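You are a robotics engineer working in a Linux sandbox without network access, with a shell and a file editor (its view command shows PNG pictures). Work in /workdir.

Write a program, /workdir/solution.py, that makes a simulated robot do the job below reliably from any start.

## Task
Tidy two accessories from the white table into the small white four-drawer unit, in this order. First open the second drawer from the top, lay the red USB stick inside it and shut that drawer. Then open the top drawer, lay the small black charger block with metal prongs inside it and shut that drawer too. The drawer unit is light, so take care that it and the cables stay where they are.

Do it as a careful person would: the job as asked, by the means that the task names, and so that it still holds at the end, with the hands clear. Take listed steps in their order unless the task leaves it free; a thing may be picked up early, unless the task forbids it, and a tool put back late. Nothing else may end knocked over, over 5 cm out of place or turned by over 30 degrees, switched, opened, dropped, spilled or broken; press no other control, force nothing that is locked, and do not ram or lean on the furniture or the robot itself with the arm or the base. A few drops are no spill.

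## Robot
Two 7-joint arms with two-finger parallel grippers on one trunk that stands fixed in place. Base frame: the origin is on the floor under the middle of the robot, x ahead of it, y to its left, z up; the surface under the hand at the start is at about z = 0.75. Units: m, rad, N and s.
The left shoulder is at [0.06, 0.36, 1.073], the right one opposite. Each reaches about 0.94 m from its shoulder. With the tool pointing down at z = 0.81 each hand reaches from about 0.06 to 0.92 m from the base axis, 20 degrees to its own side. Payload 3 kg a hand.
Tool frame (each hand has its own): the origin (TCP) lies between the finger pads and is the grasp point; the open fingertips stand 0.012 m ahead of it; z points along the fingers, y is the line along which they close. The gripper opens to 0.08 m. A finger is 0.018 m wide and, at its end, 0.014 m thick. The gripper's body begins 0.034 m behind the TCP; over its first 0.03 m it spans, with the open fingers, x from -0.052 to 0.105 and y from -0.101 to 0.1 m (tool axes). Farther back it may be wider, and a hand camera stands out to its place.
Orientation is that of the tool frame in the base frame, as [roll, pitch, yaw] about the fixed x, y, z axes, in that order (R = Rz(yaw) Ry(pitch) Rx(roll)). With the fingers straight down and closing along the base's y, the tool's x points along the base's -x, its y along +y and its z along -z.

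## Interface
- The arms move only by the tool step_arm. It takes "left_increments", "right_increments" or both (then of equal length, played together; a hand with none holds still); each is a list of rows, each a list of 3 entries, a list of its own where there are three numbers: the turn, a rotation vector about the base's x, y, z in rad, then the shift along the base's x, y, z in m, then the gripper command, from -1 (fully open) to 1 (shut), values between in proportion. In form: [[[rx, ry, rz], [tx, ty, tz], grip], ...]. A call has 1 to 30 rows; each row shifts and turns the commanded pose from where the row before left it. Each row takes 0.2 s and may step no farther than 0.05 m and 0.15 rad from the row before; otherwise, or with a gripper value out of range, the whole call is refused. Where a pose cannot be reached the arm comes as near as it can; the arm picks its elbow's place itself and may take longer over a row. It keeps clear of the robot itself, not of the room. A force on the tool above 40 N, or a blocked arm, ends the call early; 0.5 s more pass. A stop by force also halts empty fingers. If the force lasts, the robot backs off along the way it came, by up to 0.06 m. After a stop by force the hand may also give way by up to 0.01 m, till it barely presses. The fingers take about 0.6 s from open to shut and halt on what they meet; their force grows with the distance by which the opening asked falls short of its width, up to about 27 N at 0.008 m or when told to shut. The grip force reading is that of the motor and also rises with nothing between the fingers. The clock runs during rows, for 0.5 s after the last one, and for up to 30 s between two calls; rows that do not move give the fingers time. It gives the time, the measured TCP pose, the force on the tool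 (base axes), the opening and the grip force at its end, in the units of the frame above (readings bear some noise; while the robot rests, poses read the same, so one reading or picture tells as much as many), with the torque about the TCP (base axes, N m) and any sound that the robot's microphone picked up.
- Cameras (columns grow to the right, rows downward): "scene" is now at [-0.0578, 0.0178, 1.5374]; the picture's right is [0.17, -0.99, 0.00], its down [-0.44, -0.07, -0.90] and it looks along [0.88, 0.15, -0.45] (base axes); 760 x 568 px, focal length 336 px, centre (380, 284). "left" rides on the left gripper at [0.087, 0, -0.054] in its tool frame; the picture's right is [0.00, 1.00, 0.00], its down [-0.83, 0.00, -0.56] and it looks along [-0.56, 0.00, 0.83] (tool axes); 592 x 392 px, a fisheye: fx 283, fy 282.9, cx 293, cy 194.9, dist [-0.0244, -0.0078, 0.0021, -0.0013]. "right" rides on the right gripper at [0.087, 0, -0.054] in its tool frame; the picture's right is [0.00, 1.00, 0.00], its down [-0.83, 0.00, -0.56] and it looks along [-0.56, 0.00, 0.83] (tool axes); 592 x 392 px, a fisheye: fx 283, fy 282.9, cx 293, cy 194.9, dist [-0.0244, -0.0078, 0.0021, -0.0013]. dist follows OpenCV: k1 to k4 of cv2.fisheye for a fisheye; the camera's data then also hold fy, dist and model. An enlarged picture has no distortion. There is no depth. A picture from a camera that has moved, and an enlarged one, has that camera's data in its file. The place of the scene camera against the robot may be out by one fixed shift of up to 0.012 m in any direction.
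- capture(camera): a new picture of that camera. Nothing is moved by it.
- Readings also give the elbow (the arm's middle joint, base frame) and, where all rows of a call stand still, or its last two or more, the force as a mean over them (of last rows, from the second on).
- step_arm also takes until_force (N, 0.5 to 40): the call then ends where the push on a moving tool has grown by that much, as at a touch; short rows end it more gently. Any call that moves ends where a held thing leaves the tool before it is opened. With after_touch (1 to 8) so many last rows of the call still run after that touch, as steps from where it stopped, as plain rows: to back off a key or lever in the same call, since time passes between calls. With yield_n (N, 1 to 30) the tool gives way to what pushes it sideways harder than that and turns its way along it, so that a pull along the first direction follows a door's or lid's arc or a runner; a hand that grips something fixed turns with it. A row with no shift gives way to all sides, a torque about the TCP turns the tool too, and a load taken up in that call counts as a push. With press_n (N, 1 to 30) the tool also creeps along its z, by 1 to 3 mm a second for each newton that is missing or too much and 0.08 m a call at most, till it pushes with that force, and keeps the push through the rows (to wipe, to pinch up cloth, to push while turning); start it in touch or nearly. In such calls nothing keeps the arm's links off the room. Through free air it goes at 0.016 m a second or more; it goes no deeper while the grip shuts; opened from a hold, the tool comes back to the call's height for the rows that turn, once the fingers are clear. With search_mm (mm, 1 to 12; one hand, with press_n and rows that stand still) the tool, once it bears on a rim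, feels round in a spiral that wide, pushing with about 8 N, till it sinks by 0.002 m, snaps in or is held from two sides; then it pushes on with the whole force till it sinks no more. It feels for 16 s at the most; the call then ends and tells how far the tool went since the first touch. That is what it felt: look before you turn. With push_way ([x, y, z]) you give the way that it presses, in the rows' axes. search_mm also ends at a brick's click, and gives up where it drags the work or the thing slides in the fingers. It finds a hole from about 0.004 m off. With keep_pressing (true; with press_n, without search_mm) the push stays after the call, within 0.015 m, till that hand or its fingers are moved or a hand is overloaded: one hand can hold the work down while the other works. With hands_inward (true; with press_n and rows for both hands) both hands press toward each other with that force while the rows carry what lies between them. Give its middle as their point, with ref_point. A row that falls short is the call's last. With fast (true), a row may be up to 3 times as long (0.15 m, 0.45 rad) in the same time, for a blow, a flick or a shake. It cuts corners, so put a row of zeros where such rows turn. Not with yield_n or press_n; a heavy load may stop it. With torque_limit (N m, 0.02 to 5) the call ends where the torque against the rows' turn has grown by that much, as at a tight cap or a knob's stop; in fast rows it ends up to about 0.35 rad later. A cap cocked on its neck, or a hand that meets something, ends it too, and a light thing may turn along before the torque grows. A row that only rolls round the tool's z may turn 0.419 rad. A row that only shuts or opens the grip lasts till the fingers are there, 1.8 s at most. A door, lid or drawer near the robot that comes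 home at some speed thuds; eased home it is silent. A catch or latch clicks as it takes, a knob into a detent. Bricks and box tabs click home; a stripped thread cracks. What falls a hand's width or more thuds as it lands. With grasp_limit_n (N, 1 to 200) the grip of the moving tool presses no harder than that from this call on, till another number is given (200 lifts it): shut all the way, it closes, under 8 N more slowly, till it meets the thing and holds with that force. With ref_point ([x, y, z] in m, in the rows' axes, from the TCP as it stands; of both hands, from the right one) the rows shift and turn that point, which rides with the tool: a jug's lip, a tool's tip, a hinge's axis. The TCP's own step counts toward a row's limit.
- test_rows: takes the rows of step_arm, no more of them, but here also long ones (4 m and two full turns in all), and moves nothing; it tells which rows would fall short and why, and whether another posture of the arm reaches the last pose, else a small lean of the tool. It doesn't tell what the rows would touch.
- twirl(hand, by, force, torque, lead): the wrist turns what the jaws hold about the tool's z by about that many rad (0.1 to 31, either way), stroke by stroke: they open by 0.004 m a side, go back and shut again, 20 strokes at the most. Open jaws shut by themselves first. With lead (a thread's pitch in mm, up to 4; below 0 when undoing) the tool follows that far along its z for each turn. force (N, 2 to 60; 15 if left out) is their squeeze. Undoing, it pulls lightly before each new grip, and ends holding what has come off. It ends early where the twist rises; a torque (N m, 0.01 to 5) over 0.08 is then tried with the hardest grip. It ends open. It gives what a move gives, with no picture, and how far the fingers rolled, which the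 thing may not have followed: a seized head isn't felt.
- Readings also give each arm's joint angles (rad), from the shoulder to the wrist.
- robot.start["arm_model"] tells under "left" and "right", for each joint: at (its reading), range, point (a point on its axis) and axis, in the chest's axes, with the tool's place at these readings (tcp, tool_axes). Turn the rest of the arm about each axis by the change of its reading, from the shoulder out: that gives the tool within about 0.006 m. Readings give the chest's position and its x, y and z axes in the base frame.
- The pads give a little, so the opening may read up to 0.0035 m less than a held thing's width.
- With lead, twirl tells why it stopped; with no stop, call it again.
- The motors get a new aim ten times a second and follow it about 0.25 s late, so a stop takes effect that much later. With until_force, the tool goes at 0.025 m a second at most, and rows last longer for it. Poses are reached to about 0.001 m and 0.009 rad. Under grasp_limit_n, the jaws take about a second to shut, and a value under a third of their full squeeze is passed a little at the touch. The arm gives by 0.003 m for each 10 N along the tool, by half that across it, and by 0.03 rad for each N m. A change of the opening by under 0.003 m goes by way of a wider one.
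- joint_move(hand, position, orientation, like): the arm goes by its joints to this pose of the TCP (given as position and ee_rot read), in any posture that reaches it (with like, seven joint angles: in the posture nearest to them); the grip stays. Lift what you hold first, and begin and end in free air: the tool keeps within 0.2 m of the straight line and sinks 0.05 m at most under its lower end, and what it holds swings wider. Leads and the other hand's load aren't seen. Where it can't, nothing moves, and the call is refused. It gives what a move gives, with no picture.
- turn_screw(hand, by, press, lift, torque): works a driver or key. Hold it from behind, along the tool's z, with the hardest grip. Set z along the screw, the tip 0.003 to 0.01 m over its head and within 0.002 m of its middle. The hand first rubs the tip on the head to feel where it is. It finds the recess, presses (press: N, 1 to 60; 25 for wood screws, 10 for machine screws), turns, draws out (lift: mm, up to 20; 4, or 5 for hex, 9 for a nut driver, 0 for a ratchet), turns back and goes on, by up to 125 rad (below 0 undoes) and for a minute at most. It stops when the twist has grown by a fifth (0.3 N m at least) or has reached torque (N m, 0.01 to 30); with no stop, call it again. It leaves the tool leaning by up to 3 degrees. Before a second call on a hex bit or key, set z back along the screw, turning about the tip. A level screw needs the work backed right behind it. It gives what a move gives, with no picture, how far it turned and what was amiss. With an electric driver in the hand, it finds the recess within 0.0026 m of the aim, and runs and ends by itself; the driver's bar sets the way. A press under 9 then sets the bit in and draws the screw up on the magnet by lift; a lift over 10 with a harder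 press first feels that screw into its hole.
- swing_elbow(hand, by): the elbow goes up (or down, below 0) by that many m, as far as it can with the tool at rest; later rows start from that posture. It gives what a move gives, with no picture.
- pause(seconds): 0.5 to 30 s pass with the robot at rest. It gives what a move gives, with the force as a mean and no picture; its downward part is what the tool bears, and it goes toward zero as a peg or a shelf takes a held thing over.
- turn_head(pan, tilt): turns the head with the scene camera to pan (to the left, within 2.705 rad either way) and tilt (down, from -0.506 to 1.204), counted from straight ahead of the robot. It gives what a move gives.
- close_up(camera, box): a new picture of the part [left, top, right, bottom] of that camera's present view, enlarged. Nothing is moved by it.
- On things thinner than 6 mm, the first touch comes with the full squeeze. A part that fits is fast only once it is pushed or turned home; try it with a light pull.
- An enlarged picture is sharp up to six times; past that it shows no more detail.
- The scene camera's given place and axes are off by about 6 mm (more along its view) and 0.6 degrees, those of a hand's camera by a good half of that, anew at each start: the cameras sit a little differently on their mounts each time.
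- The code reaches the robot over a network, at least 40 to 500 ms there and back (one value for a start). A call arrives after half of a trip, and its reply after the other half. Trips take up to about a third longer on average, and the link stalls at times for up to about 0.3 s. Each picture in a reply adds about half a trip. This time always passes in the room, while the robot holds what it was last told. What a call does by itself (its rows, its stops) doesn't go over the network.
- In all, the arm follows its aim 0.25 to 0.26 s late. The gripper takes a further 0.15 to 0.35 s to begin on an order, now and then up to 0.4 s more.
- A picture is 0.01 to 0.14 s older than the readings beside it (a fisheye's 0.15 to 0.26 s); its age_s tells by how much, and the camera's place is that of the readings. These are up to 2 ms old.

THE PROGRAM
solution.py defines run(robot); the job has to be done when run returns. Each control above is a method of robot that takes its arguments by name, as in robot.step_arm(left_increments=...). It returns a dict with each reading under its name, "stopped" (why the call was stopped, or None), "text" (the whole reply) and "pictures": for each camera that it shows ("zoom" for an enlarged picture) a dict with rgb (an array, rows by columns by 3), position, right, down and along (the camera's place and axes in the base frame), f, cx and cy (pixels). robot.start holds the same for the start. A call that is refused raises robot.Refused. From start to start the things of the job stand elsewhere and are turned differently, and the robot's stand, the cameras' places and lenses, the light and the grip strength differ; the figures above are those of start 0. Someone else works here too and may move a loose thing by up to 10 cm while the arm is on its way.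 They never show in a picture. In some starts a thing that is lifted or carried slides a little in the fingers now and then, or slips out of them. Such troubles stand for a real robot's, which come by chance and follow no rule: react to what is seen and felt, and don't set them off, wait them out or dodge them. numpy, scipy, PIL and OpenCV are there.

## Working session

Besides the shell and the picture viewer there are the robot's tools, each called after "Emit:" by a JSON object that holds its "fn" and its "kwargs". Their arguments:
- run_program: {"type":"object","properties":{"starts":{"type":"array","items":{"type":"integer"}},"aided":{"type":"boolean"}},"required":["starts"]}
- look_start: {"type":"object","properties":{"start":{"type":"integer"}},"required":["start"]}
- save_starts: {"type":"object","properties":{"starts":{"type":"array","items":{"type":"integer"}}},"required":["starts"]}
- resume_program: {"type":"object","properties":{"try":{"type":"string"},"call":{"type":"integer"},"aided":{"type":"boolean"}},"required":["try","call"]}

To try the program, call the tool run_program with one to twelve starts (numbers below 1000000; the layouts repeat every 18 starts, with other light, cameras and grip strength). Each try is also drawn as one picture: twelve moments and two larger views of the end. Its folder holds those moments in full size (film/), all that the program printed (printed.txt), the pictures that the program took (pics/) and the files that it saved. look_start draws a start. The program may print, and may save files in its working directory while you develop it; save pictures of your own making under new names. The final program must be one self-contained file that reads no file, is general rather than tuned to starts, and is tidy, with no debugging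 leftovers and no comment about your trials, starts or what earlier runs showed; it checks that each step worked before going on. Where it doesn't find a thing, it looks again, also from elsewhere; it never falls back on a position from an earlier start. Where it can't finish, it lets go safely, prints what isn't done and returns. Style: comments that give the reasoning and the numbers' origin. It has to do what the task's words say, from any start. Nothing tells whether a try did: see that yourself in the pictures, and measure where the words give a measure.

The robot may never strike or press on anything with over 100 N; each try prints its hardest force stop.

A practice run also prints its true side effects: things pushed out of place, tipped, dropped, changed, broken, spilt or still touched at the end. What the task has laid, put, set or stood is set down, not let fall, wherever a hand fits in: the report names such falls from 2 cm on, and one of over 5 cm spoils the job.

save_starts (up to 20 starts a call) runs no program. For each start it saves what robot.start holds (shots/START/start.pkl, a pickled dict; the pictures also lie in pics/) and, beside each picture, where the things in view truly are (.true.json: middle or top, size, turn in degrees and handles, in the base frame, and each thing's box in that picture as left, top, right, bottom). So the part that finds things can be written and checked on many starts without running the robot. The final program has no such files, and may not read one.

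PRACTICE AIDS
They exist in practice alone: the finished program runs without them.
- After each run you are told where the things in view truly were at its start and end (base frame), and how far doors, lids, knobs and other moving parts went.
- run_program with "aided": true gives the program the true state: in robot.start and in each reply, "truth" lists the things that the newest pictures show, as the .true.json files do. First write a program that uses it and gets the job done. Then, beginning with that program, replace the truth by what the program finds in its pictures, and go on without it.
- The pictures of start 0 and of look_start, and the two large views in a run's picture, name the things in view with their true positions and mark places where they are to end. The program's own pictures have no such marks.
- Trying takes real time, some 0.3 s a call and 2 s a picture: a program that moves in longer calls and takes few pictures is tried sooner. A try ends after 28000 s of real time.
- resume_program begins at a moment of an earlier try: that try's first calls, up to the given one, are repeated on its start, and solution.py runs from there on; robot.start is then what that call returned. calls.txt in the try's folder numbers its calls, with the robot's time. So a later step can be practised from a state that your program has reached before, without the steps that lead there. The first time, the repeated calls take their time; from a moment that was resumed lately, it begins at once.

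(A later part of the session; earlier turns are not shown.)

```bash
cd /workdir; wc -l src/*.py; cat src/a_head.py src/e_arm.py
```

```text
   67 src/a_head.py
  252 src/b_see.py
  172 src/c_things.py
  267 src/d_plan.py
  132 src/e_arm.py
  373 src/f_job.py
   11 src/z_blind.py
   81 src/z_debug.py
   15 src/z_drop.py
 1370 total
"""Put the USB stick into the second drawer and the charger into the top drawer.

The head camera finds things roughly and the hand cameras measure them. A drawer is pulled
by pinching its handle from above and below, and is pushed shut with the fingertips. A thing
that lies too far away, or in a drawer's way, is first slid along the table with one finger.
Lengths are in m and angles in rad, unless a name or comment says otherwise.
"""
import functools
import itertools
import math
from dataclasses import dataclass, field, replace

import cv2
import numpy as np
from scipy.ndimage import map_coordinates
from scipy.spatial.transform import Rotation

MM = 0.001
DEG = math.pi / 180
UP = np.array([0.0, 0.0, 1.0])
TABLE_Z = 0.75  # "about", says the robot's description; the fingers feel for the true height


class Trouble(Exception):
    """A step could not be done, even on further attempts."""


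# ----------------------------------------------------------------------------- geometry

def turn(angle):
    """Rotation about z; an array of angles gives an array of matrices."""
    c, s = np.cos(angle), np.sin(angle)
    zero, one = np.zeros_like(c), np.ones_like(c)
    return np.moveaxis(np.array([[c, -s, zero], [s, c, zero], [zero, zero, one]]), (0, 1), (-2, -1))


def along(heading):
    return np.array([math.cos(heading), math.sin(heading), 0.0])


def wrap(angle):
    return (angle + math.pi) % (2 * math.pi) - math.pi


def lattice(*axes):
    return np.array(list(itertools.product(*axes)), float)


def placed(points, poses):
    """Model points under one or many poses (x, y, z, yaw)."""
    poses = np.asarray(poses, float)
    return points @ np.swapaxes(turn(poses[..., 3]), -1, -2) + poses[..., None, :3]


def climb(score, guess, steps, halvings=4):
    """Pattern search for the top of score(), which rates many candidates at once."""
    best = np.array(guess, float)
    moves = lattice(*[(0, -step, step) if step else (0,) for step in steps])
    for _ in range(halvings + 1):
        for _ in range(8):
            values = score(best + moves)
            if values.argmax() == 0:
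                break
            best = best + moves[values.argmax()]
        moves = moves / 2
    return best, float(values.max())


# ----------------------------------------------------------------------------- one arm

# Joint angles that pick the arm's posture. For a level hand the wrist must be bent the other
# way round; in the usual posture the elbow would swing in and the wrist come down on the cables.
USUAL_POSTURE = [0.2, -0.3, 0.0, 2.2, 0.0, 1.1, 0.2]
LEVEL_POSTURE = [0.47, 0.4, 0.06, 2.1, -2.51, 0.99, 1.2]
TOUCH_FORCE = 3.0  # N; five times the noise of the force reading
NO_LOAD = np.empty((0, 3))


class Arm:
    def __init__(self, robot, side):
        self.robot, self.side = robot, side
        self.sign = 1 if side == "left" else -1
        self.plan = Planner(self.sign)
        self.read(robot.start)
        self.pose = Pose(self.tcp, 0.0, 90 * DEG)
        # High and to the side, where the hand hides none of the table from the head.
        self.parking = Pose(np.array([0.42, 0.35 if side == "left" else -0.42, 1.12]), 0.0, 90 * DEG)
        self.opening = FULL_OPENING  # as commanded
        self.level = False
        self.load = NO_LOAD  # what it holds, as points in the tool frame
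        self.gripped_at = None
        self.mount = Mount(robot.start["pictures"][side], self.tcp, self.rotation)

    def read(self, reply):
        self.tcp = np.array(reply[self.side + "_position"], float)
        self.rotation = Rotation.from_euler("xyz", reply[self.side + "_ee_rot"]).as_matrix()
        self.width = reply[self.side + "_width"]
        self.twist = reply[self.side + "_joint angles"][2]  # of the upper arm; at 0 the elbow is on top

    def play(self, rows, settle=0, **options):
        """Send (turn, shift) rows and some still ones. Gives why the arm stopped early, if it did."""
        grip = float(1 - 2 * self.opening / FULL_OPENING)
        rows = [[np.asarray(v, float).tolist() for v in row] + [grip] for row in [*rows, *[np.zeros((2, 3))] * settle]]
        for first in range(0, len(rows), 30):
            reply = self.robot.step_arm(**{self.side + "_increments": rows[first:first + 30]}, **options)
            self.read(reply)
            self.pose = replace(self.pose, tcp=self.tcp)
            if reply["stopped"]:
                return reply["stopped"]
        return None

    def rows(self, path, step):
        """Rows along waypoints. They start from the measured pose, which takes out the arm's sag."""
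        rows, pose, rotation = [], self.pose, self.rotation
        for goal in path:
            error = Rotation.from_matrix(rotation @ pose.rotation.T)
            count = max(pose.steps_to(goal, step, 0.1), math.ceil(error.magnitude() / 0.04))
            for share in np.arange(1, count + 1) / count:
                after = (error ** (1 - share)).as_matrix() @ pose.toward(goal, share).rotation
                rows.append((Rotation.from_matrix(after @ rotation.T).as_rotvec(), (goal.tcp - pose.tcp) / count))
                rotation = after
            pose = goal
        return rows

    def move(self, *path, step=0.03, settle=0, **options):
        """Follow waypoints in straight lines. Gives why the arm stopped early, if it did."""
        rows = self.rows(path, step)
        self.pose = path[-1]
        return self.play(rows, settle, **options)

    def must_move(self, *path, **options):
        stopped = self.move(*path, **options)
        if stopped or np.linalg.norm(self.tcp - path[-1].tcp) > 0.015:
            raise Trouble(f"the {self.side} hand did not get to where it was sent ({stopped or 'out of reach'})")

    def shift(self, by, step, **options):
        """A straight move that keeps whatever push the hand has."""
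        count = math.ceil(np.linalg.norm(by) / step)
        return self.play([(np.zeros(3), by / count)] * count, **options)

    def feel_down(self, z):
        """Sink slowly to a height. True if the hand met something on the way."""
        return bool(self.move(self.pose.at_height(z), step=MM, settle=1, until_force=TOUCH_FORCE))

    def jaws(self, opening, force=None):
        """Set the opening, and wait: the fingers begin up to 0.75 s late and take up to a second."""
        self.opening = opening
        self.play([], settle=6, **({} if force is None else {"grasp_limit_n": force}))

    def swing(self, pose, posture):
        reply = self.robot.joint_move(hand=self.side, position=pose.tcp.tolist(), like=posture,
                                      orientation=Rotation.from_matrix(pose.rotation).as_euler("xyz").tolist())
        self.read(reply)
        self.pose = replace(pose, tcp=self.tcp)
        if reply["stopped"]:
            raise Trouble(f"the {self.side} arm was stopped while changing posture")

    def route(self, goal, unit):
        points = np.vstack([hand(self.width if len(self.load) else self.opening), self.load])
        return self.plan.route(self.pose, goal, points, unit)

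    def go(self, goal, unit, settle=3):
        """Travel to any pose. The wrist is bent over or spun round only up in free air."""
        if self.level != (goal.pitch == 0) or abs(goal.spin - self.pose.spin) > 100 * DEG:
            self.withdraw(unit)
            if goal.pitch == 0:
                self.must_move(Pose(np.array([0.58, 0.25 * self.sign, 1.1]), 0.0, 70 * DEG))
                self.swing(self.level_standby(unit), LEVEL_POSTURE)
                self.level = True
            elif goal.spin != self.pose.spin:
                self.must_move(replace(self.pose, spin=goal.spin))
        self.must_move(*self.route(goal, unit), settle=settle)

    def level_standby(self, unit):
        """Before the unit and above it. Well inward of the shoulder, joint 5 stays clear of its end."""
        return Pose(np.array([min(unit.pose[0] - 0.22, 0.66), 0.1 * self.sign, 1.08]), 0.0, 0.0, 90 * DEG * self.sign)

    def withdraw(self, unit):
        """Into free air, in the usual posture with the fingers down."""
        free_air = Pose(np.array([0.52, 0.3 * self.sign, 1.1]), 0.0, 90 * DEG)
        if self.level:
            self.must_move(*self.route(self.level_standby(unit), unit))
            self.swing(free_air, USUAL_POSTURE)
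            self.level = False
        elif self.pose.tcp[0] > 0.55 or self.pose.tcp[2] < 1.05:
            self.must_move(*self.route(replace(free_air, spin=self.pose.spin), unit))

    def park(self, unit):
        if np.linalg.norm(self.tcp - self.parking.tcp) > 0.02:
            self.withdraw(unit)
            self.must_move(self.parking)

    def look(self):
        """A picture from the hand camera. The first few with open jaws also tell where the camera sits."""
        picture = self.robot.capture(camera=self.side)["pictures"][self.side]
        if len(self.mount.pictures) < 4 and self.width > FULL_OPENING - MM:
            self.mount.refine(picture["rgb"])
        return self.mount.view(picture, self.tcp, self.rotation)
```

```bash
cd /workdir; cat src/f_job.py
```

```text
# ----------------------------------------------------------------------------- the job

# What is searched: all within reach, but on the left only as far as the shoulder. A pole stands beyond.
TABLE_LOW, TABLE_HIGH = np.array([0.35, -0.7]), np.array([1.15, 0.38])
SHUT_WITHIN = 2.5 * MM
HANDLE_WIDTHS = (6 * MM, 13 * MM)  # the handle is 10 mm thick, and the pads give a little
HANDLE_OPENING = 0.028  # clears the handle by 9 mm on either side, and the next one too
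PAD_END = 10.3 * MM  # the rubber ends this far ahead of the TCP; it is what pushes
GRIP_FORCE = 20  # N; ample for things of a few grams, and harmless to their plastic


class Job:
    def __init__(self, robot):
        self.robot = robot
        self.arms = [Arm(robot, "left"), Arm(robot, "right")]
        self.unit = None
        self.last_seen = {}  # thing -> place
        self.doubted = np.full(3, np.inf)  # where a last look before touching did not bear out the first

    # ------------------------------------------------------------------ looking

    def take(self, place):
        """The arm whose shoulder is nearer to a place; the other one gets out of its way."""
        arm, other = self.arms if place[1] > 0 else self.arms[::-1]
        other.park(self.unit)
        return arm

    def head_views(self):
        """Enlarged head-camera pictures of the table strip by strip, then with the head turned."""
        for pan in (0.0, -0.4, 0.4):
            self.robot.turn_head(pan=pan, tilt=0.6)
            whole = View(self.robot.capture(camera="scene")["pictures"]["scene"])
            for y in (0.15, -0.35) if pan == 0 else (pan,):
                box = whole.box(lattice((0.55, 1.1), (y - 0.33, y + 0.33), (TABLE_Z, TABLE_Z + 0.15)))
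                yield View(self.robot.close_up(camera="scene", box=box)["pictures"]["zoom"])

    def find_unit(self):
        for arm in self.arms:
            arm.mount.refine(self.robot.start["pictures"][arm.side]["rgb"])
            arm.must_move(arm.parking)
        for view in self.head_views():
            self.unit, contrast = find_unit(view, (0.55, -0.45), (1.05, 0.45), {})
            if contrast > UNIT_CONTRAST and self.measure_unit():
                return
        raise Trouble("the drawer unit was not found")

    def measure_unit(self):
        """Look down on the unit's front with a hand camera: good to 3 mm, where the head is to 30."""
        arm = self.take(self.unit.pose)
        for back in (0.1, 0.15):
            place = self.unit.point(-back - max(self.unit.slides.values(), default=0), 0.04 * arm.sign, 0.275)
            arm.go(Pose(place, self.unit.pose[3] - 10 * DEG * arm.sign, 65 * DEG), self.unit)
            near = self.unit.pose[:2]
            unit, contrast = find_unit(arm.look(), near - 0.12, near + 0.12, self.unit.slides)
            if contrast > UNIT_CONTRAST:
                self.unit = unit
                return True
        return False

    def see(self, arm, thing, place):
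        """Find the thing near a place with the hand camera, from where the hand is."""
        span = 0.2  # it may have been moved by 0.1, or have bounced
        for sighting in find_things(arm.look(), thing, place[:2] - span, place[:2] + span):
            known = np.linalg.norm(sighting.place - self.last_seen.get(thing, np.inf)) < 0.015
            if (known or sighting.contrast > CLEAR_CONTRAST) and self.unit.distance(sighting.place) > 0:
                self.last_seen[thing] = sighting.place
                return sighting
        return None

    def likely_places(self, thing):
        """Where it was last; what the head camera takes for it; then the table part by part."""
        if thing in self.last_seen:
            yield self.last_seen[thing]
        for arm in self.arms:
            arm.park(self.unit)
        found = []
        for view in self.head_views():
            found += find_things(view, thing, TABLE_LOW, TABLE_HIGH)
            found.sort(key=lambda sighting: sighting.contrast)
            if found and found[-1].contrast > CLEAR_CONTRAST:
                yield found.pop().place
                for arm in self.arms:
                    arm.park(self.unit)
        yield from (sighting.place for sighting in found[:-4:-1])
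        for x, y in lattice((0.05, -0.15), (-0.45, -0.2, 0.16)):
            yield self.unit.point(x, y, 0)

    def look_round(self, thing, place):
        """Look at a place from one side after another. Gives the arm and the sighting, if there is one."""
        place = np.r_[place[:2], TABLE_Z]
        arm = self.take(place)
        arm.opening = FULL_OPENING
        for lookout in arm.plan.lookouts(place, self.unit):
            arm.go(lookout, self.unit)
            sighting = self.see(arm, thing, place)
            if sighting:
                return arm, sighting
        return arm, None

    def locate(self, thing):
        """Gives the arm for the thing, and its sighting with that arm's camera (None if there is none)."""
        for place in self.likely_places(thing):
            arm, sighting = self.look_round(thing, place)
            if sighting and np.linalg.norm(sighting.place - place) > 0.05:  # far to the side, so measured less well
                arm, sighting = self.look_round(thing, sighting.place)
            if sighting:
                break
        return arm, sighting

    # ------------------------------------------------------------------ drawers

    def at_handle(self, arm, drawer, x):
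        """The level pose with the jaws closing upright, x beyond the drawer's handle."""
        place = self.unit.point(x - self.unit.slides.get(drawer, 0), 0, HANDLE_Z - drawer * DRAWER_PITCH)
        return Pose(place, self.unit.pose[3], 0.0, 90 * DEG * arm.sign)

    def inspect(self, arm, drawer):
        """Measure the unit and how far the drawer stands out, from before its handle. Gives the latter."""
        far_out = self.unit.slides.get(drawer, 0) > 0.1
        near = 0.05 if far_out else 0.09
        for attempt, back in enumerate((near, near + 0.02, near)):
            if attempt == 2 and not self.measure_unit():  # it is not where it was: search for it from above
                break
            arm.opening = FULL_OPENING
            arm.go(self.at_handle(arm, drawer, -back), self.unit)
            view = arm.look()
            # Past an open drawer too little of the frame shows to tell its yaw anew.
            unit, contrast = fit_unit(view, self.unit, without=drawer, yaw_step=0 if far_out else DEG)
            slide, front_contrast = fit_slide(view, unit, drawer)
            if far_out:
                # If the camera bears it out, the hand that pulled knows better where the front is.
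                pulled = self.unit.slides[drawer] - unit.local(self.unit.pose[:3])[0]
                slide = pulled if abs(slide - pulled) < 0.008 else slide
            if min(contrast, front_contrast) > UNIT_CONTRAST:
                self.unit = replace(unit, slides={drawer: slide} if slide > SHUT_WITHIN else {})
                return slide
        raise Trouble("the drawer unit can no longer be made out")

    def open_drawer(self, drawer):
        """Pull it out, unless it is seen to be open. The oval handle holds only from above and below."""
        arm = self.take(self.unit.pose)
        for _ in range(4):
            slide = self.inspect(arm, drawer)
            if slide > WIDE_OPEN:
                return
            arm.jaws(HANDLE_OPENING)
            arm.must_move(self.at_handle(arm, drawer, -0.035), settle=1)
            # The fingertips stop 5 mm short of the drawer's lip, with 8 mm of the handle between them.
            arm.must_move(self.at_handle(arm, drawer, -0.012), step=6 * MM, settle=2)
            arm.jaws(0, force=6)  # a hard pinch would lever the light unit about
            outward = -along(self.unit.pose[3])
            if HANDLE_WIDTHS[0] < arm.width < HANDLE_WIDTHS[1]:
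                # It starts gently, so that the unit is not jerked along.
                gripped, start = arm.tcp, min(0.015, (PULL - slide) / 2)
                arm.play([(np.zeros(3), outward * start / 4)] * 4
                         + [(np.zeros(3), outward * (PULL - slide - start) / 12)] * 12, settle=1)
                self.unit = replace(self.unit, slides={drawer: slide + (arm.tcp - gripped) @ outward})
            arm.jaws(HANDLE_OPENING, force=GRIP_FORCE)
            arm.shift(0.025 * outward, 0.01)
        raise Trouble("the drawer did not come open")

    def shut_drawer(self, drawer):
        """Ease it home with the shut fingertips on the handle, unless it is seen to be shut."""
        arm = self.take(self.unit.pose)
        touching = HANDLE_TIP_X - PAD_END
        for attempt in range(1, 5):
            slide = self.inspect(arm, drawer)
            if slide <= SHUT_WITHIN:
                return
            inward = along(self.unit.pose[3])
            # A little past home takes up the error of measurement, and moves the unit by no more.
            home = self.at_handle(arm, drawer, touching + slide + attempt * 1.5 * MM)
            arm.jaws(0)  # before they get there, or they would catch the handle
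            arm.must_move(self.at_handle(arm, drawer, touching - 0.012), settle=2)
            if slide > 0.02:
                arm.shift(0.016 * inward, 4 * MM)
                arm.must_move(home.moved(-0.012 * inward), step=0.01, settle=1)
            arm.must_move(home.moved(-8 * MM * inward), step=2 * MM, settle=1)
            arm.must_move(home, step=0.4 * MM, settle=2)  # 2 mm a second, so that it comes home without a knock
            self.unit = replace(self.unit, slides={})
            arm.shift(-0.025 * inward, 0.01)
        raise Trouble("the drawer did not go home")

    # ------------------------------------------------------------------ loose things

    def confirm(self, arm, sighting):
        """Look again just before touching. Gives the new sighting if the thing still lies there."""
        again = self.see(arm, sighting.thing, sighting.place)
        if again and np.linalg.norm(again.place - sighting.place) < 0.012:
            turned = wrap(2 * (again.pose[3] - sighting.pose[3])) / 2
            if abs(turned) < 12 * DEG and again.shape == sighting.shape:
                return replace(again, pose=np.r_[again.place, sighting.pose[3] + turned])
        # If it was doubted here before and then found in the same place again, the hand only hides it.
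        doubted, self.doubted = self.doubted, sighting.place
        return sighting if np.linalg.norm(doubted - sighting.place) < 3 * MM else None

    def slide(self, arm, sighting, start, end):
        """Draw the thing along under one fingertip, whose rubber holds better than the table."""
        arm.go(start.moved(UP * 0.01 - 0.07 * start.rotation[:, 2]), self.unit)  # nearer, the finger would hide it
        again = self.confirm(arm, sighting)
        if again is None:
            return
        error = again.place - sighting.place
        start, end = start.moved(error), end.moved(error)
        arm.must_move(start.moved(UP * 0.015), start.moved(UP * 6 * MM), step=0.012, settle=2)
        # A touch higher or lower than the thing's top is one on something else.
        if arm.feel_down(start.tcp[2] - 5 * MM) and abs(arm.tcp[2] - start.tcp[2]) < 4.5 * MM:
            end = end.moved(arm.tcp - start.tcp)
            arm.play([], settle=2, press_n=4, push_way=[0, 0, -1])
            arm.move(end, step=max(5 * MM, np.linalg.norm(end.tcp - start.tcp) / 28), press_n=4, push_way=[0, 0, -1])
            self.last_seen[sighting.thing] = np.r_[arm.pose.carries(arm.plan.pusher)[:2], TABLE_Z]
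        arm.must_move(arm.pose.moved(UP * 0.03), step=0.01)

    def holds(self, arm, sighting):
        """Whether the jaws have the thing. If it has slipped out, it is next looked for below them."""
        if -5 * MM < arm.width - sighting.shape[1] < 4 * MM:  # the pads give by up to 3.5 mm
            return True
        arm.load = NO_LOAD
        self.last_seen[sighting.thing] = np.r_[arm.tcp[:2], TABLE_Z]
        return False

    def carry(self, arm, sighting, path, step):
        """Move with the thing, feeling after each stretch whether it is still in the jaws."""
        for pose in path:
            stopped = arm.move(pose, step=step, settle=2 if pose is path[-1] else 0)
            if not self.holds(arm, sighting):
                return False
            if stopped:
                raise Trouble(f"the {arm.side} hand was stopped while carrying ({stopped})")
        return True

    def pick(self, arm, sighting, pose, opening):
        """Grip the thing and lift it off the table. True if it is in the hand."""
        thing, height = sighting.thing, sighting.shape[2]
        arm.go(pose.moved(UP * (height + 0.035)), self.unit)
        again = self.confirm(arm, sighting)
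        if again is None:
            return False
        pose = pose.moved(again.place - sighting.place)
        arm.jaws(opening)
        arm.must_move(pose.moved(UP * (height - thing.tip_z + 8 * MM)), step=0.01, settle=2)
        # For a flat thing the fingers go on until they touch the table, and then rise just off it.
        if arm.feel_down(pose.tcp[2] - (6 * MM if thing.tip_z < 3 * MM else 0)):
            arm.shift(UP * 1.5 * MM, 2 * MM)
        lifted = arm.pose.moved(UP * 0.03)
        if arm.tcp[2] < pose.tcp[2] + 5.5 * MM:  # else a finger has come down on something
            arm.jaws(0, force=GRIP_FORCE)
            if self.holds(arm, sighting):
                squared = replace(again, pose=np.r_[again.place, pose.heading])  # as the jaws have turned it
                arm.load, arm.gripped_at = (squared.points() - arm.tcp) @ arm.rotation, arm.pose
                return self.carry(arm, sighting, [lifted], step=8 * MM)
            arm.jaws(opening)
        arm.must_move(lifted, step=8 * MM)
        return False

    def lay(self, arm, sighting, drawer):
        """Carry what the hand holds into the open drawer. True if it was let go of on the floor there."""
        release = sighting.shape[1] + 0.012
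        pose = arm.plan.lay(arm.load, release, self.unit, drawer)
        if pose is None:
            raise Trouble("the hand does not reach into the drawer")
        above = pose.moved(UP * DRAWER_CLEARING)
        if not self.carry(arm, sighting, arm.route(above, self.unit), step=0.02):
            return False
        laid = self.carry(arm, sighting, [pose.moved(UP * 0.05)], step=0.01)
        if laid:
            arm.feel_down(pose.tcp[2])  # from over the rim on, in case the thing has shifted in the jaws
            laid = self.holds(arm, sighting) and arm.tcp[2] < pose.tcp[2] + 0.012
        if len(arm.load) and not laid:
            arm.must_move(above, step=0.01)
            raise Trouble(f"the {sighting.thing.name} caught on something on its way into the drawer")
        arm.jaws(release)
        arm.load = NO_LOAD
        arm.must_move(above, step=0.01)
        return laid

    def lies_in(self, arm, thing, drawer):
        """Look into the open drawer for the thing; if need be also from higher up and from the sides."""
        middle = self.unit.point(-self.unit.slides[drawer] / 2, 0, FLOOR_Z - drawer * DRAWER_PITCH)
        arm.opening = FULL_OPENING
        for height, swing in ((0.11, 0), (0.15, -30), (0.15, 30)):
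            heading = arm.plan.bearing(middle) + swing * DEG
            pose = Pose(middle + UP * height - 0.03 * along(heading), heading, 72 * DEG)
            while not arm.plan.reaches(pose):
                pose = pose.moved(-0.01 * along(arm.plan.bearing(middle)))
            arm.go(pose, self.unit)
            if share_in_drawer(arm.look(), thing, self.unit, drawer) > 0.35:
                return True
        return False

    def put_in(self, thing, drawer):
        """Each round looks at where the thing is now and does the next step that this calls for."""
        seen_open, laid, misses = False, False, 0
        for _ in range(14):
            arm, sighting = self.locate(thing)
            if sighting is None:
                if not self.unit.slides:
                    raise Trouble(f"the {thing.name} was not found")
                # Let go of in the drawer and nowhere on the table, it can only lie behind a drawer wall.
                if laid or self.lies_in(self.take(self.unit.pose), thing, drawer):
                    return
                self.shut_drawer(drawer)  # it may lie under the drawer
                continue
            opened = self.unit.opened(drawer)
            # After three misses something must be in the fingers' way, so the thing is slid elsewhere.
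            grip = arm.plan.grip(sighting, opened) if misses < 3 else None
            if grip is None:
                seen_open, misses = False, 0  # sliding takes the arm low, where it might brush the drawer
                way = arm.plan.slide(sighting, self.unit, opened)
                if way:
                    self.slide(arm, sighting, *way)
                elif self.unit.slides:
                    self.shut_drawer(drawer)
                else:
                    raise Trouble(f"the {thing.name} lies where no finger gets at it")
            elif not (seen_open and self.unit.slides):
                self.open_drawer(drawer)
                seen_open = True
            elif self.pick(arm, sighting, *grip[1:]):
                laid = self.lay(arm, sighting, drawer)
                if self.lies_in(arm, thing, drawer):
                    return
            else:
                misses += 1
        raise Trouble(f"the {thing.name} could not be picked up and laid in")

    # ------------------------------------------------------------------ the whole

    def let_go(self, arm):
        """Set down what the hand holds where it came from, and take the hand away."""
        if len(arm.load):
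            arm.go(arm.gripped_at.moved(UP * 0.03), self.unit)
            arm.feel_down(arm.gripped_at.tcp[2] - 3 * MM)
            arm.load = NO_LOAD
        if arm.opening == 0:
            arm.jaws(arm.width + 0.012)
        arm.park(self.unit)

    def clear_hands(self):
        for arm in self.arms if self.unit else ():
            try:
                self.let_go(arm)
            except (Trouble, self.robot.Refused) as trouble:
                print(f"The {arm.side} hand stays where it is: {trouble}.")

    def attempt(self, name, step):
        """Every step begins by looking, so after a mishap it can simply be begun again."""
        for _ in range(3):
            try:
                step()
                return True
            except (Trouble, self.robot.Refused) as trouble:
                print(f"Trying to {name}: {trouble}.")
                self.clear_hands()
        return False


def run(robot):
    job = Job(robot)
    steps = [("find the drawer unit", job.find_unit),
             ("lay the USB stick in the second drawer", lambda: job.put_in(STICK, SECOND)),
             ("shut the second drawer", lambda: job.shut_drawer(SECOND)),
             ("lay the charger in the top drawer", lambda: job.put_in(CHARGER, TOP)),
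             ("shut the top drawer", lambda: job.shut_drawer(TOP)),
             ("see that the second drawer has stayed shut", lambda: job.shut_drawer(SECOND))]
    while steps and job.attempt(*steps[0]):
        steps.pop(0)
    job.clear_hands()
    if steps:
        print(f"Not done: {'; '.join(name for name, _ in steps)}.")
    else:
        print("The USB stick is in the second drawer, the charger in the top one, and both are shut.")
```

```bash
cd /workdir; cat src/d_plan.py; cat src/z_debug.py src/z_blind.py src/z_drop.py src/build.sh; cat /tmp/sub.py
```

```text
# ----------------------------------------------------------------------------- the hand and its ways

@dataclass(frozen=True)
class Pose:
    """A hand's pose. Blending these angles, unlike matrices, never winds the wrist the wrong way."""
    tcp: np.ndarray
    heading: float  # of the fingers, seen from above
    pitch: float  # of the fingers below level
    spin: float = 0.0  # about the fingers; at 0 the jaws close level, with the camera underneath

    @property
    def rotation(self):
        c, s = math.cos(self.pitch), math.sin(self.pitch)
        return turn(self.heading) @ np.array([[-s, 0, c], [0, 1, 0], [-c, 0, -s]]) @ turn(self.spin)

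    @property
    def angles(self):
        return np.array([self.heading, self.pitch, self.spin])

    def moved(self, shift):
        return replace(self, tcp=self.tcp + shift)

    def at_height(self, z):
        return self.moved(UP * (z - self.tcp[2]))

    def bringing(self, tool_point, target):
        """The same attitude, with a point of the tool at the target."""
        return replace(self, tcp=target - self.rotation @ tool_point)

    def carries(self, tool_points):
        return self.tcp + tool_points @ self.rotation.T

    def toward(self, other, share):
        return Pose(self.tcp + share * (other.tcp - self.tcp), *(self.angles + share * (other.angles - self.angles)))

    def steps_to(self, other, shift, angle):
        return max(1, math.ceil(np.linalg.norm(other.tcp - self.tcp) / shift),
                   math.ceil(np.abs(other.angles - self.angles).sum() / angle))


def shell(low, high):
    """Points at most 14 mm apart on the faces of a box. Takes mm, gives m."""
    points = lattice(*[np.linspace(a, b, math.ceil(abs(b - a) / 14) + 1) for a, b in zip(low, high)])
    return points[(np.isclose(points, low) | np.isclose(points, high)).any(1)] * MM


# In the tool frame, from the robot's description and from pictures of the hand: the gripper's
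# body, the box at its back, the camera, and the last link of the arm.
BODY = np.vstack([shell((-20, -101, -110), (20, 101, -34)), shell((-52, -15, -83), (-20, 15, -46)),
                  shell((72, -21, -83), (96, 21, -50)), shell((20, -21, -95), (108, 21, -65)),
                  shell((-40, -40, -220), (40, 40, -110))])
CAMERA = np.array([0.087, 0, -0.054])
FULL_OPENING = 0.08
# The wrist's centre lies 0.207 behind the TCP and 0.088 aside, and at most 0.719 from the shoulder.
WRIST_BACK, WRIST_ASIDE, WRIST_REACH = 0.207, 0.088, 0.716
WRIST_BULGE, WRIST_RADIUS = 0.085, 0.045  # its housing: a capsule along the joint's axis, on the arm's inner side
CABLE_HEIGHT = 0.014  # two cables, one across the other
DRAWER_CLEARING = 0.07  # the lift that takes fingers and load from a drawer's floor well over its rim
MARGIN = 0.01  # kept from the unit: a touch cannot be felt, as it slides at under 1 N


@functools.lru_cache
def fingers(opening):
    half = opening / 2 / MM
    return np.vstack([shell((-9, s * half, -34), (9, s * (half + 14), 12)) for s in (-1, 1)]
                     + [shell((-9, s * half, -34), (9, s * (half + 25), -22)) for s in (-1, 1)])


def hand(opening):
    return np.vstack([BODY, fingers(opening)])


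OPEN_HAND = hand(FULL_OPENING)
FINGERTIP = np.array([0, 0, 0.012])


class Planner:
    """Chooses poses for one arm that it reaches and that keep the hand off unit, table and cables."""

    def __init__(self, sign):
        self.sign = sign  # 1 for the left arm, -1 for the right, which is its mirror image
        self.shoulder = np.array([0.06, 0.36 * sign, 1.073])

    def bearing(self, point):
        return math.atan2(point[1] - self.shoulder[1], point[0] - self.shoulder[0])

    def wrist(self, pose):
        """The wrist's centre and its joint's axis. A stretched arm bends in one plane with the fingers."""
        axis = pose.rotation[:, 2]
        back = pose.tcp - WRIST_BACK * axis
        hinge = np.cross(back - self.shoulder, axis)
        hinge /= np.linalg.norm(hinge)
        return back - WRIST_ASIDE * np.cross(axis, hinge), hinge

    def reaches(self, pose, spare=0.0):
        return np.linalg.norm(self.wrist(pose)[0] - self.shoulder) <= WRIST_REACH - spare

    def housing(self, pose):
        """Points in the core of the wrist's housing and of the end of the forearm."""
        centre, hinge = self.wrist(pose)
        wrist = np.linspace(centre, centre - self.sign * WRIST_BULGE * hinge, 4)
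        return np.vstack([wrist + share * (self.shoulder - centre) for share in (0, 0.08, 0.16)])

    def underside(self, pose):
        """Height over the table of the lowest part of wrist and hand, the fingers left out."""
        return min(self.housing(pose)[:, 2].min() - WRIST_RADIUS, pose.carries(BODY)[:, 2].min()) - TABLE_Z

    def gap(self, pose, points, unit):
        """From the unit to the nearest of some points of the tool, or to the wrist if that is nearer."""
        return min(unit.distance(pose.carries(points)).min(), unit.distance(self.housing(pose)).min() - WRIST_RADIUS)

    def route(self, start, goal, points, unit):
        """Waypoints to the goal: straight if that is clear, else a short way round, above or before the unit."""
        def room(pose):
            return min(self.gap(pose, points, unit), pose.carries(points)[:, 2].min() - TABLE_Z - CABLE_HEIGHT)

        def length(path):
            return sum(np.linalg.norm(b.tcp - a.tcp) for a, b in zip([start] + path, path))

        def cost(path):
            least = wanted
            for a, b in zip([start] + path, path):
                count = a.steps_to(b, 0.015, 0.15)
                for pose in (a.toward(b, i / count) for i in range(1, count + 1)):
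                    least = min(least, room(pose))
                    if least < min(MARGIN, wanted) or not self.reaches(pose, -3 * MM):
                        return np.inf
            return length(path) + 5 * (wanted - least)  # twice the margin is worth 5 cm more of the way

        wanted = min(2 * MARGIN, room(start), room(goal)) - MM
        heights = np.arange(min(start.tcp[2], goal.tcp[2]), 1.15, 0.015)
        detours = [[end.at_height(max(height, end.tcp[2])).moved(-back * along(self.bearing(end.tcp)))
                    for end in (start, goal)] + [goal]
                   for back, height in lattice((0, 0.02, 0.05, 0.1, 0.2), heights)]
        best_cost, best = np.inf, None
        for path in sorted([[goal], *detours], key=length):
            if length(path) >= best_cost:
                break
            best_cost, best = min((best_cost, best), (cost(path), path), key=lambda option: option[0])
        if best is None:
            raise Trouble("there is no clear way for the hand")
        return best

    def lookouts(self, place, unit):
        """Poses from which the camera sees a place on the table: the nearest from each of three sides."""
        poses = {}
        for height, back, swing in itertools.product((0.11, 0.2, 0.29), (0.03, 0.07, 0.12, 0.18), (0, -30, 30)):
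            heading = self.bearing(place) + swing * DEG * self.sign
            pose = Pose(place + UP * height - back * along(heading), heading, 72 * DEG)
            sight = np.linspace(pose.carries(CAMERA), place, 25)
            if (swing not in poses and self.reaches(pose, 5 * MM) and unit.distance(sight).min() > MARGIN
                    and self.gap(pose, OPEN_HAND, unit) > 3 * MARGIN):
                poses[swing] = pose
        return list(poses.values())

    def grip(self, sighting, unit, spare=0.0):
        """The best way to grip a thing across its width, from above: (cost, pose, opening) or None.

        The hand leans only about the line along which the jaws close, so that both fingertips
        are equally low. Leaning adds reach; over 25 degrees the camera would brush the cables.
        """
        thing, width = sighting.thing, sighting.shape[1]
        bearing = self.bearing(sighting.place)
        skews = {side * skew for skew in thing.skews for side in (-1, 1)}
        options = []
        for skew, end, lean in itertools.product(skews, (0, 180), range(0, 26, 5)):
            swing = wrap(sighting.pose[3] + (skew + end) * DEG - bearing)
            if abs(swing) <= 100 * DEG:  # as far as the last joint turns both ways
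                options.append((abs(skew) / 20 + abs(lean - 5) / 15 + abs(swing) / math.pi, skew, swing, lean))
        for cost, skew, swing, lean in sorted(options):
            pose = Pose(sighting.place, bearing + swing, (90 - lean) * DEG)
            pose = pose.moved(UP * (thing.tip_z + sighting.place[2] - pose.carries(FINGERTIP)[2]))
            if not self.reaches(pose, spare):
                continue
            opening = width + 0.02 + 0.03 * abs(math.sin(skew * DEG))  # 10 mm spare on either side
            column = (pose.moved(UP * lift) for lift in np.arange(0, 0.2, 0.04))
            if all(self.gap(above, hand(opening), unit) > MARGIN + spare for above in column):
                return cost, pose, opening
        return None

    def touch(self, point, unit, lowest, spent):
        """The steepest pose with one open finger's tip on a point and the rest `lowest` over the table.

        With the camera on top the hand can lie flat, and swung outward, its inner finger reaches
        farther than the TCP does. A slight spin keeps the other finger in the air.
        """
        for pitch, swing in itertools.product((60, 55, 50, 45, 42, 39, 36), (20, 30, 10, 40, 0, 55)):
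            pose = Pose(point, self.bearing(point) + self.sign * swing * DEG, pitch * DEG, self.sign * 184 * DEG)
            pose = pose.bringing(self.pusher, point)
            if (self.reaches(pose, -spent) and self.underside(pose) > lowest
                    and self.gap(pose, OPEN_HAND, unit) > MARGIN):
                return pose
        return None

    @property
    def pusher(self):
        return np.array([-0.009, 0.048 * self.sign, 0.012])  # the lower edge of that fingertip

    def slide(self, sighting, unit, opened):
        """Poses at the start and end of sliding a thing to where it can be gripped, or None."""
        length, width, height = sighting.shape
        axes = turn(sighting.pose[3])
        corner = axes @ (np.sign((self.shoulder - sighting.place) @ axes) * (length / 2, width / 2 - 2.5 * MM, 0))
        # Pressed in its middle it keeps its direction. Only if that is too far is it pressed toward
        # its nearest corner, with the hand lower and the last millimetres of the arm's reach spent.
        for share, lowest, spent in ((0, CABLE_HEIGHT, 0), (0.3, CABLE_HEIGHT, 0), (0.3, 0.008, MM),
                                     (0.6, 0.005, 2 * MM), (0.8, 0.005, 2.5 * MM), (0.95, 0.004, 2.5 * MM)):
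            contact = sighting.place + UP * height + share * corner
            start = self.touch(contact, unit, lowest, spent)
            if start:
                break
        else:
            return None
        table = FreeTable(sighting)
        options = []
        for distance, heading in itertools.product(np.arange(0.02, 0.19, 0.01), np.arange(0, 360, 10) * DEG):
            shift = distance * along(heading)
            room = table.room_at(np.linspace(sighting.place, sighting.place + shift, 12))
            # The open fingers need 45 mm round the thing's middle, the thing itself 30 mm on its way.
            crowding = max(0, 0.045 - room[-1]) + np.maximum(0, 0.03 - room).mean()
            options.append((15 * distance + 150 * crowding, tuple(shift)))
        best_cost, best = np.inf, None
        for cost, shift in sorted(options):
            if cost >= best_cost:
                break
            grip = self.grip(replace(sighting, pose=sighting.pose + (*shift, 0)), opened, spare=6 * MM)
            if grip is None or cost + grip[0] >= best_cost:
                continue
            end = replace(start, pitch=max(start.pitch, 55 * DEG)).bringing(self.pusher, contact + shift)
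            swept = (start.toward(end, share) for share in np.linspace(0.2, 1, 5))
            if self.reaches(end) and all(self.gap(pose, OPEN_HAND, unit) > MARGIN for pose in swept):
                best_cost, best = cost + grip[0], (start, end)
        return best

    def lay(self, load, opening, unit, drawer):
        """The pose that holds a load (tool frame) lowest in the open drawer, or None.

        The gripper's body is wider than the drawer and must stay over the rim, which leaves the
        fingertips a few millimetres above the floor. Nothing may press on the drawer: the unit would tip.
        """
        slide = unit.slides[drawer]
        rim, floor = RIM_Z - drawer * DRAWER_PITCH, FLOOR_Z - drawer * DRAWER_PITCH
        low, high = inside_of(slide)
        spots = lattice(np.arange(0.04 - slide, -0.03, 0.005), np.arange(-0.04, 0.041, 0.005))
        bearing = self.bearing(unit.point(-slide / 2, 0, 0))
        options = []
        for swing, lean in itertools.product(range(-50, 51, 10), np.arange(0, 26, 2.5)):
            attitude = Pose(np.zeros(3), bearing + swing * DEG, (90 - lean) * DEG)
            body, inserted, middle = (attitude.carries(points) @ turn(unit.pose[3]) for points in
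                                      (BODY, np.vstack([load, fingers(opening)]), load.mean(0)))
            body = body[body[:, 2] < 0.045]
            flat = spots[:, None] + body[:, :2]
            over = (flat[..., 0] > -slide - MARGIN) & (np.abs(flat[..., 1]) < 0.074 + MARGIN)
            heights = np.maximum(rim + 3 * MM - np.where(over, body[:, 2], 1).min(1),
                                 floor + 2 * MM - inserted[:, 2].min())
            rooms = np.minimum(spots + inserted[:, :2].min(0) - low, high - spots - inserted[:, :2].max(0)).min(1)
            options += [(z + middle[2] - 0.5 * min(room, 0.012) + 2e-5 * abs(swing), (*spot, z), attitude)
                        for spot, z, room in zip(spots, heights, rooms) if room > 4 * MM]
        cabinet = replace(unit, slides={})
        for _, spot, attitude in sorted(options, key=lambda option: option[0]):
            pose = replace(attitude, tcp=unit.point(*spot))
            if (self.reaches(pose, 2 * MM) and self.reaches(pose.moved(UP * DRAWER_CLEARING))
                    and self.gap(pose, BODY, cabinet) > MARGIN):
                return pose
        return None



# ======== development shim (not part of the final program)
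import time as _time
np.set_printoptions(precision=3, suppress=True, linewidth=220)
_LOG = []
def _say(*a):
    _LOG.append(' '.join(str(x) for x in a))
def _fmt(v):
    if isinstance(v, Pose): return f"P{np.round(v.tcp*1000).astype(int)}{np.round(v.angles/DEG).astype(int)}"
    if isinstance(v, Sighting): return f"S{np.round(v.pose[:2]*1000,1)} {v.pose[3]/DEG:.0f}deg w{v.shape[1]*1000:.0f} c{v.contrast:.2f}"
    if isinstance(v, Unit): return f"U{np.round(v.pose[:3]*1000,1)} {v.pose[3]/DEG:.1f} { {k: round(s*1000,1) for k,s in v.slides.items()} }"
    if isinstance(v, (tuple, list)): return '(' + ','.join(_fmt(x) for x in v) + ')'
    if isinstance(v, Arm): return v.side
    if isinstance(v, Thing): return v.name.split()[-1]
    if isinstance(v, float): return f"{v:.3f}"
    if isinstance(v, View): return ''
    return str(v)[:60]
def _wrap(owner, name, args=False):
    f = owner[name] if isinstance(owner, dict) else getattr(owner, name)
    def g(*a, **k):
        if args: _say('>', name, _fmt(a[1:]))
        r = f(*a, **k)
        if not args or r is not None: _say('  ', name, '=', _fmt(r))
        return r
    if isinstance(owner, dict): owner[name] = g
    else: setattr(owner, name, g)
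for _n in ('open_drawer', 'shut_drawer', 'slide', 'pick', 'lay', 'lies_in', 'locate'): _wrap(Job, _n, True)
for _n in ('see',): _wrap(Job, _n)
for _n in ('lay',): _wrap(Planner, _n)
for _n in ('find_unit', 'fit_slide', 'share_in_drawer'): _wrap(globals(), _n)
_ft = find_things
def find_things(view, thing, low, high):
    r = _ft(view, thing, low, high)
    if view.tool is None or r and np.ptp([s.place for s in r], axis=0).max() > 0.01: _say('   find_things', _fmt(r))
    return r
_insp = Job.inspect
_fu = fit_unit
def fit_unit(view, guess, without=None, **k):
    r = _fu(view, guess, without, **k)
    if without is not None: _say('   fit_unit', _fmt(r))
    return r
class _Spy:
    def __init__(s, r): s.r = r; s.start = r.start; s.Refused = r.Refused; s.n = 0; s.low = 9; s.ey = -9; s.q3 = []; s.truth = {}
    def __getattr__(s, name):
        def call(**k):
            s.n += 1
            try: o = getattr(s.r, name)(**k)
            except s.Refused as e:
                _say(f'   [{s.n}] REFUSED', name, str(e)[:300]); raise
            for t in o.get('truth', []):
                if t['name'] in ('usb stick', 'plug charger', 'mini drawer unit', 'second mini drawer', 'top mini drawer'):
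                    v = (t['now'],) if 'now' in t else (t['centre'], t.get('yaw'), t.get('tilt'))
                    x = np.array([t['now']] if 'now' in t else [*t['centre'], (t.get('yaw') or 0) / 1000, (t.get('tilt') or 0) / 1000])
                    if np.abs(s.truth.get(t['name'], 9) - x).max() > 0.0012: s.truth[t['name']] = x; _say('      TRUE', t['name'].split()[0], *v)
            if name in ('step_arm', 'joint_move'):
                h = k.get('hand') or ('left' if 'left_increments' in k else 'right')
                extra = [l[:160] for l in o['text'].split('\n') if l.strip() and not l.startswith(('left_', 'right_', 'clock', 'chest', 'head pan', 'left joints allow', 'right joints allow', 'stops so far'))]
                opts = {a: b for a, b in k.items() if a in ('until_force', 'press_n', 'grasp_limit_n')}
                m = s.start['arm_model'][h]; R = np.eye(3); t = np.zeros(3); P = []; A = []
                for p, a, d in zip(m['point'], m['axis'], np.array(o[h + '_joint angles']) - m['at']):
                    p = np.array(p); a = np.array(a); P.append(R @ p + t); A.append(R @ a)
                    r = Rotation.from_rotvec(a * d).as_matrix(); t = t + R @ (p - r @ p); R = R @ r
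                low = 1.073 + P[5][2] - 0.085 * abs(A[5][2]) - 0.045; s.low = min(s.low, low)
                q = o[h + '_joint angles']; s.q3.append(f"{h[0]}{s.n}:{q[0]:.1f}/{q[2]:.1f}")
                if h == 'left':
                    s.ey = max(s.ey, P[3][1], P[5][1])
                want = (1 - k[h + '_increments'][-1][2]) * 0.04 if name == 'step_arm' else o[h + '_width']
                if extra or opts or low < 0.77 or o['stopped'] or abs(want - o[h + '_width']) > 0.002:
                    _say(f"   [{s.n}] {h[0]} {np.round(np.array(o[h+'_position'])*1000,1)} w{o[h+'_width']*1000:.1f} F{o[h+'_ft_force']} {list(opts)} t{o['clock']}", f'LOW {low:.3f}' if low < 0.77 else '', '|'.join(extra))
            return o
        return call
_run = run
def run(robot):
    spy = _Spy(robot); t0 = _time.time()
    try: _run(spy)
    except Exception:
        import traceback; _say(traceback.format_exc()); print(traceback.format_exc()[-600:])
    _say('Q', *spy.q3)
    _say('calls', spy.n, 'low', round(spy.low, 3), 'elbow y', round(spy.ey, 2), 'real', round(_time.time() - t0))
    open('debug.txt', 'w').write('\n'.join(_LOG) + '\n')

# ======== development only: the hand cameras see nothing at first, to exercise the search
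_see = Job.see; _cnt = {}
def _see2(self, arm, thing, place):
    _cnt[thing] = _cnt.get(thing, 0) + 1
    return None if thing is CHARGER and 1 < _cnt[thing] else _see(self, arm, thing, place)
Job.see = _see2
_att = Job.attempt
def _run(robot):
    job = Job(robot); job.find_unit()
    job.locate(CHARGER); job.open_drawer(TOP); job.lies_in(job.arms[0], CHARGER, TOP); job.locate(CHARGER); job.clear_hands()

# ======== development only: let the thing go somewhere along the carry, to exercise the recovery
_carry = Job.carry; _done = set()
def _carry2(self, arm, sighting, path, step):
    if len(path) > 1 and sighting.thing not in _done:
        _done.add(sighting.thing)
        rng = np.random.default_rng(int(self.robot.start['pictures']['scene']['rgb'].sum()) + len(_done))
        f = rng.uniform(0.45, 0.95) if sighting.thing is STICK else rng.uniform(0.1, 0.9)
        _say('   DROP at', round(f, 2))
        if not _carry(self, arm, sighting, path[:1], step): return False
        arm.move(path[0].toward(path[1], f), step=step)
        arm.jaws(arm.width + 0.008); arm.jaws(0)
        return self.holds(arm, sighting) and _carry(self, arm, sighting, path[1:], step)
    return _carry(self, arm, sighting, path, step)
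Job.carry = _carry2
#!/bin/bash
cd /workdir/src; cat a_head.py b_see.py c_things.py d_plan.py e_arm.py f_job.py > ../solution.py
[ "$1" = final ] || cat z_debug.py >> ../solution.py
python3 -c "exec(open('/workdir/solution.py').read())" && wc -l ../solution.py
def sub(f,a,b):
    f='/workdir/src/'+f; s=open(f).read(); assert s.count(a)==1,(f,a,s.count(a)); open(f,'w').write(s.replace(a,b))
```

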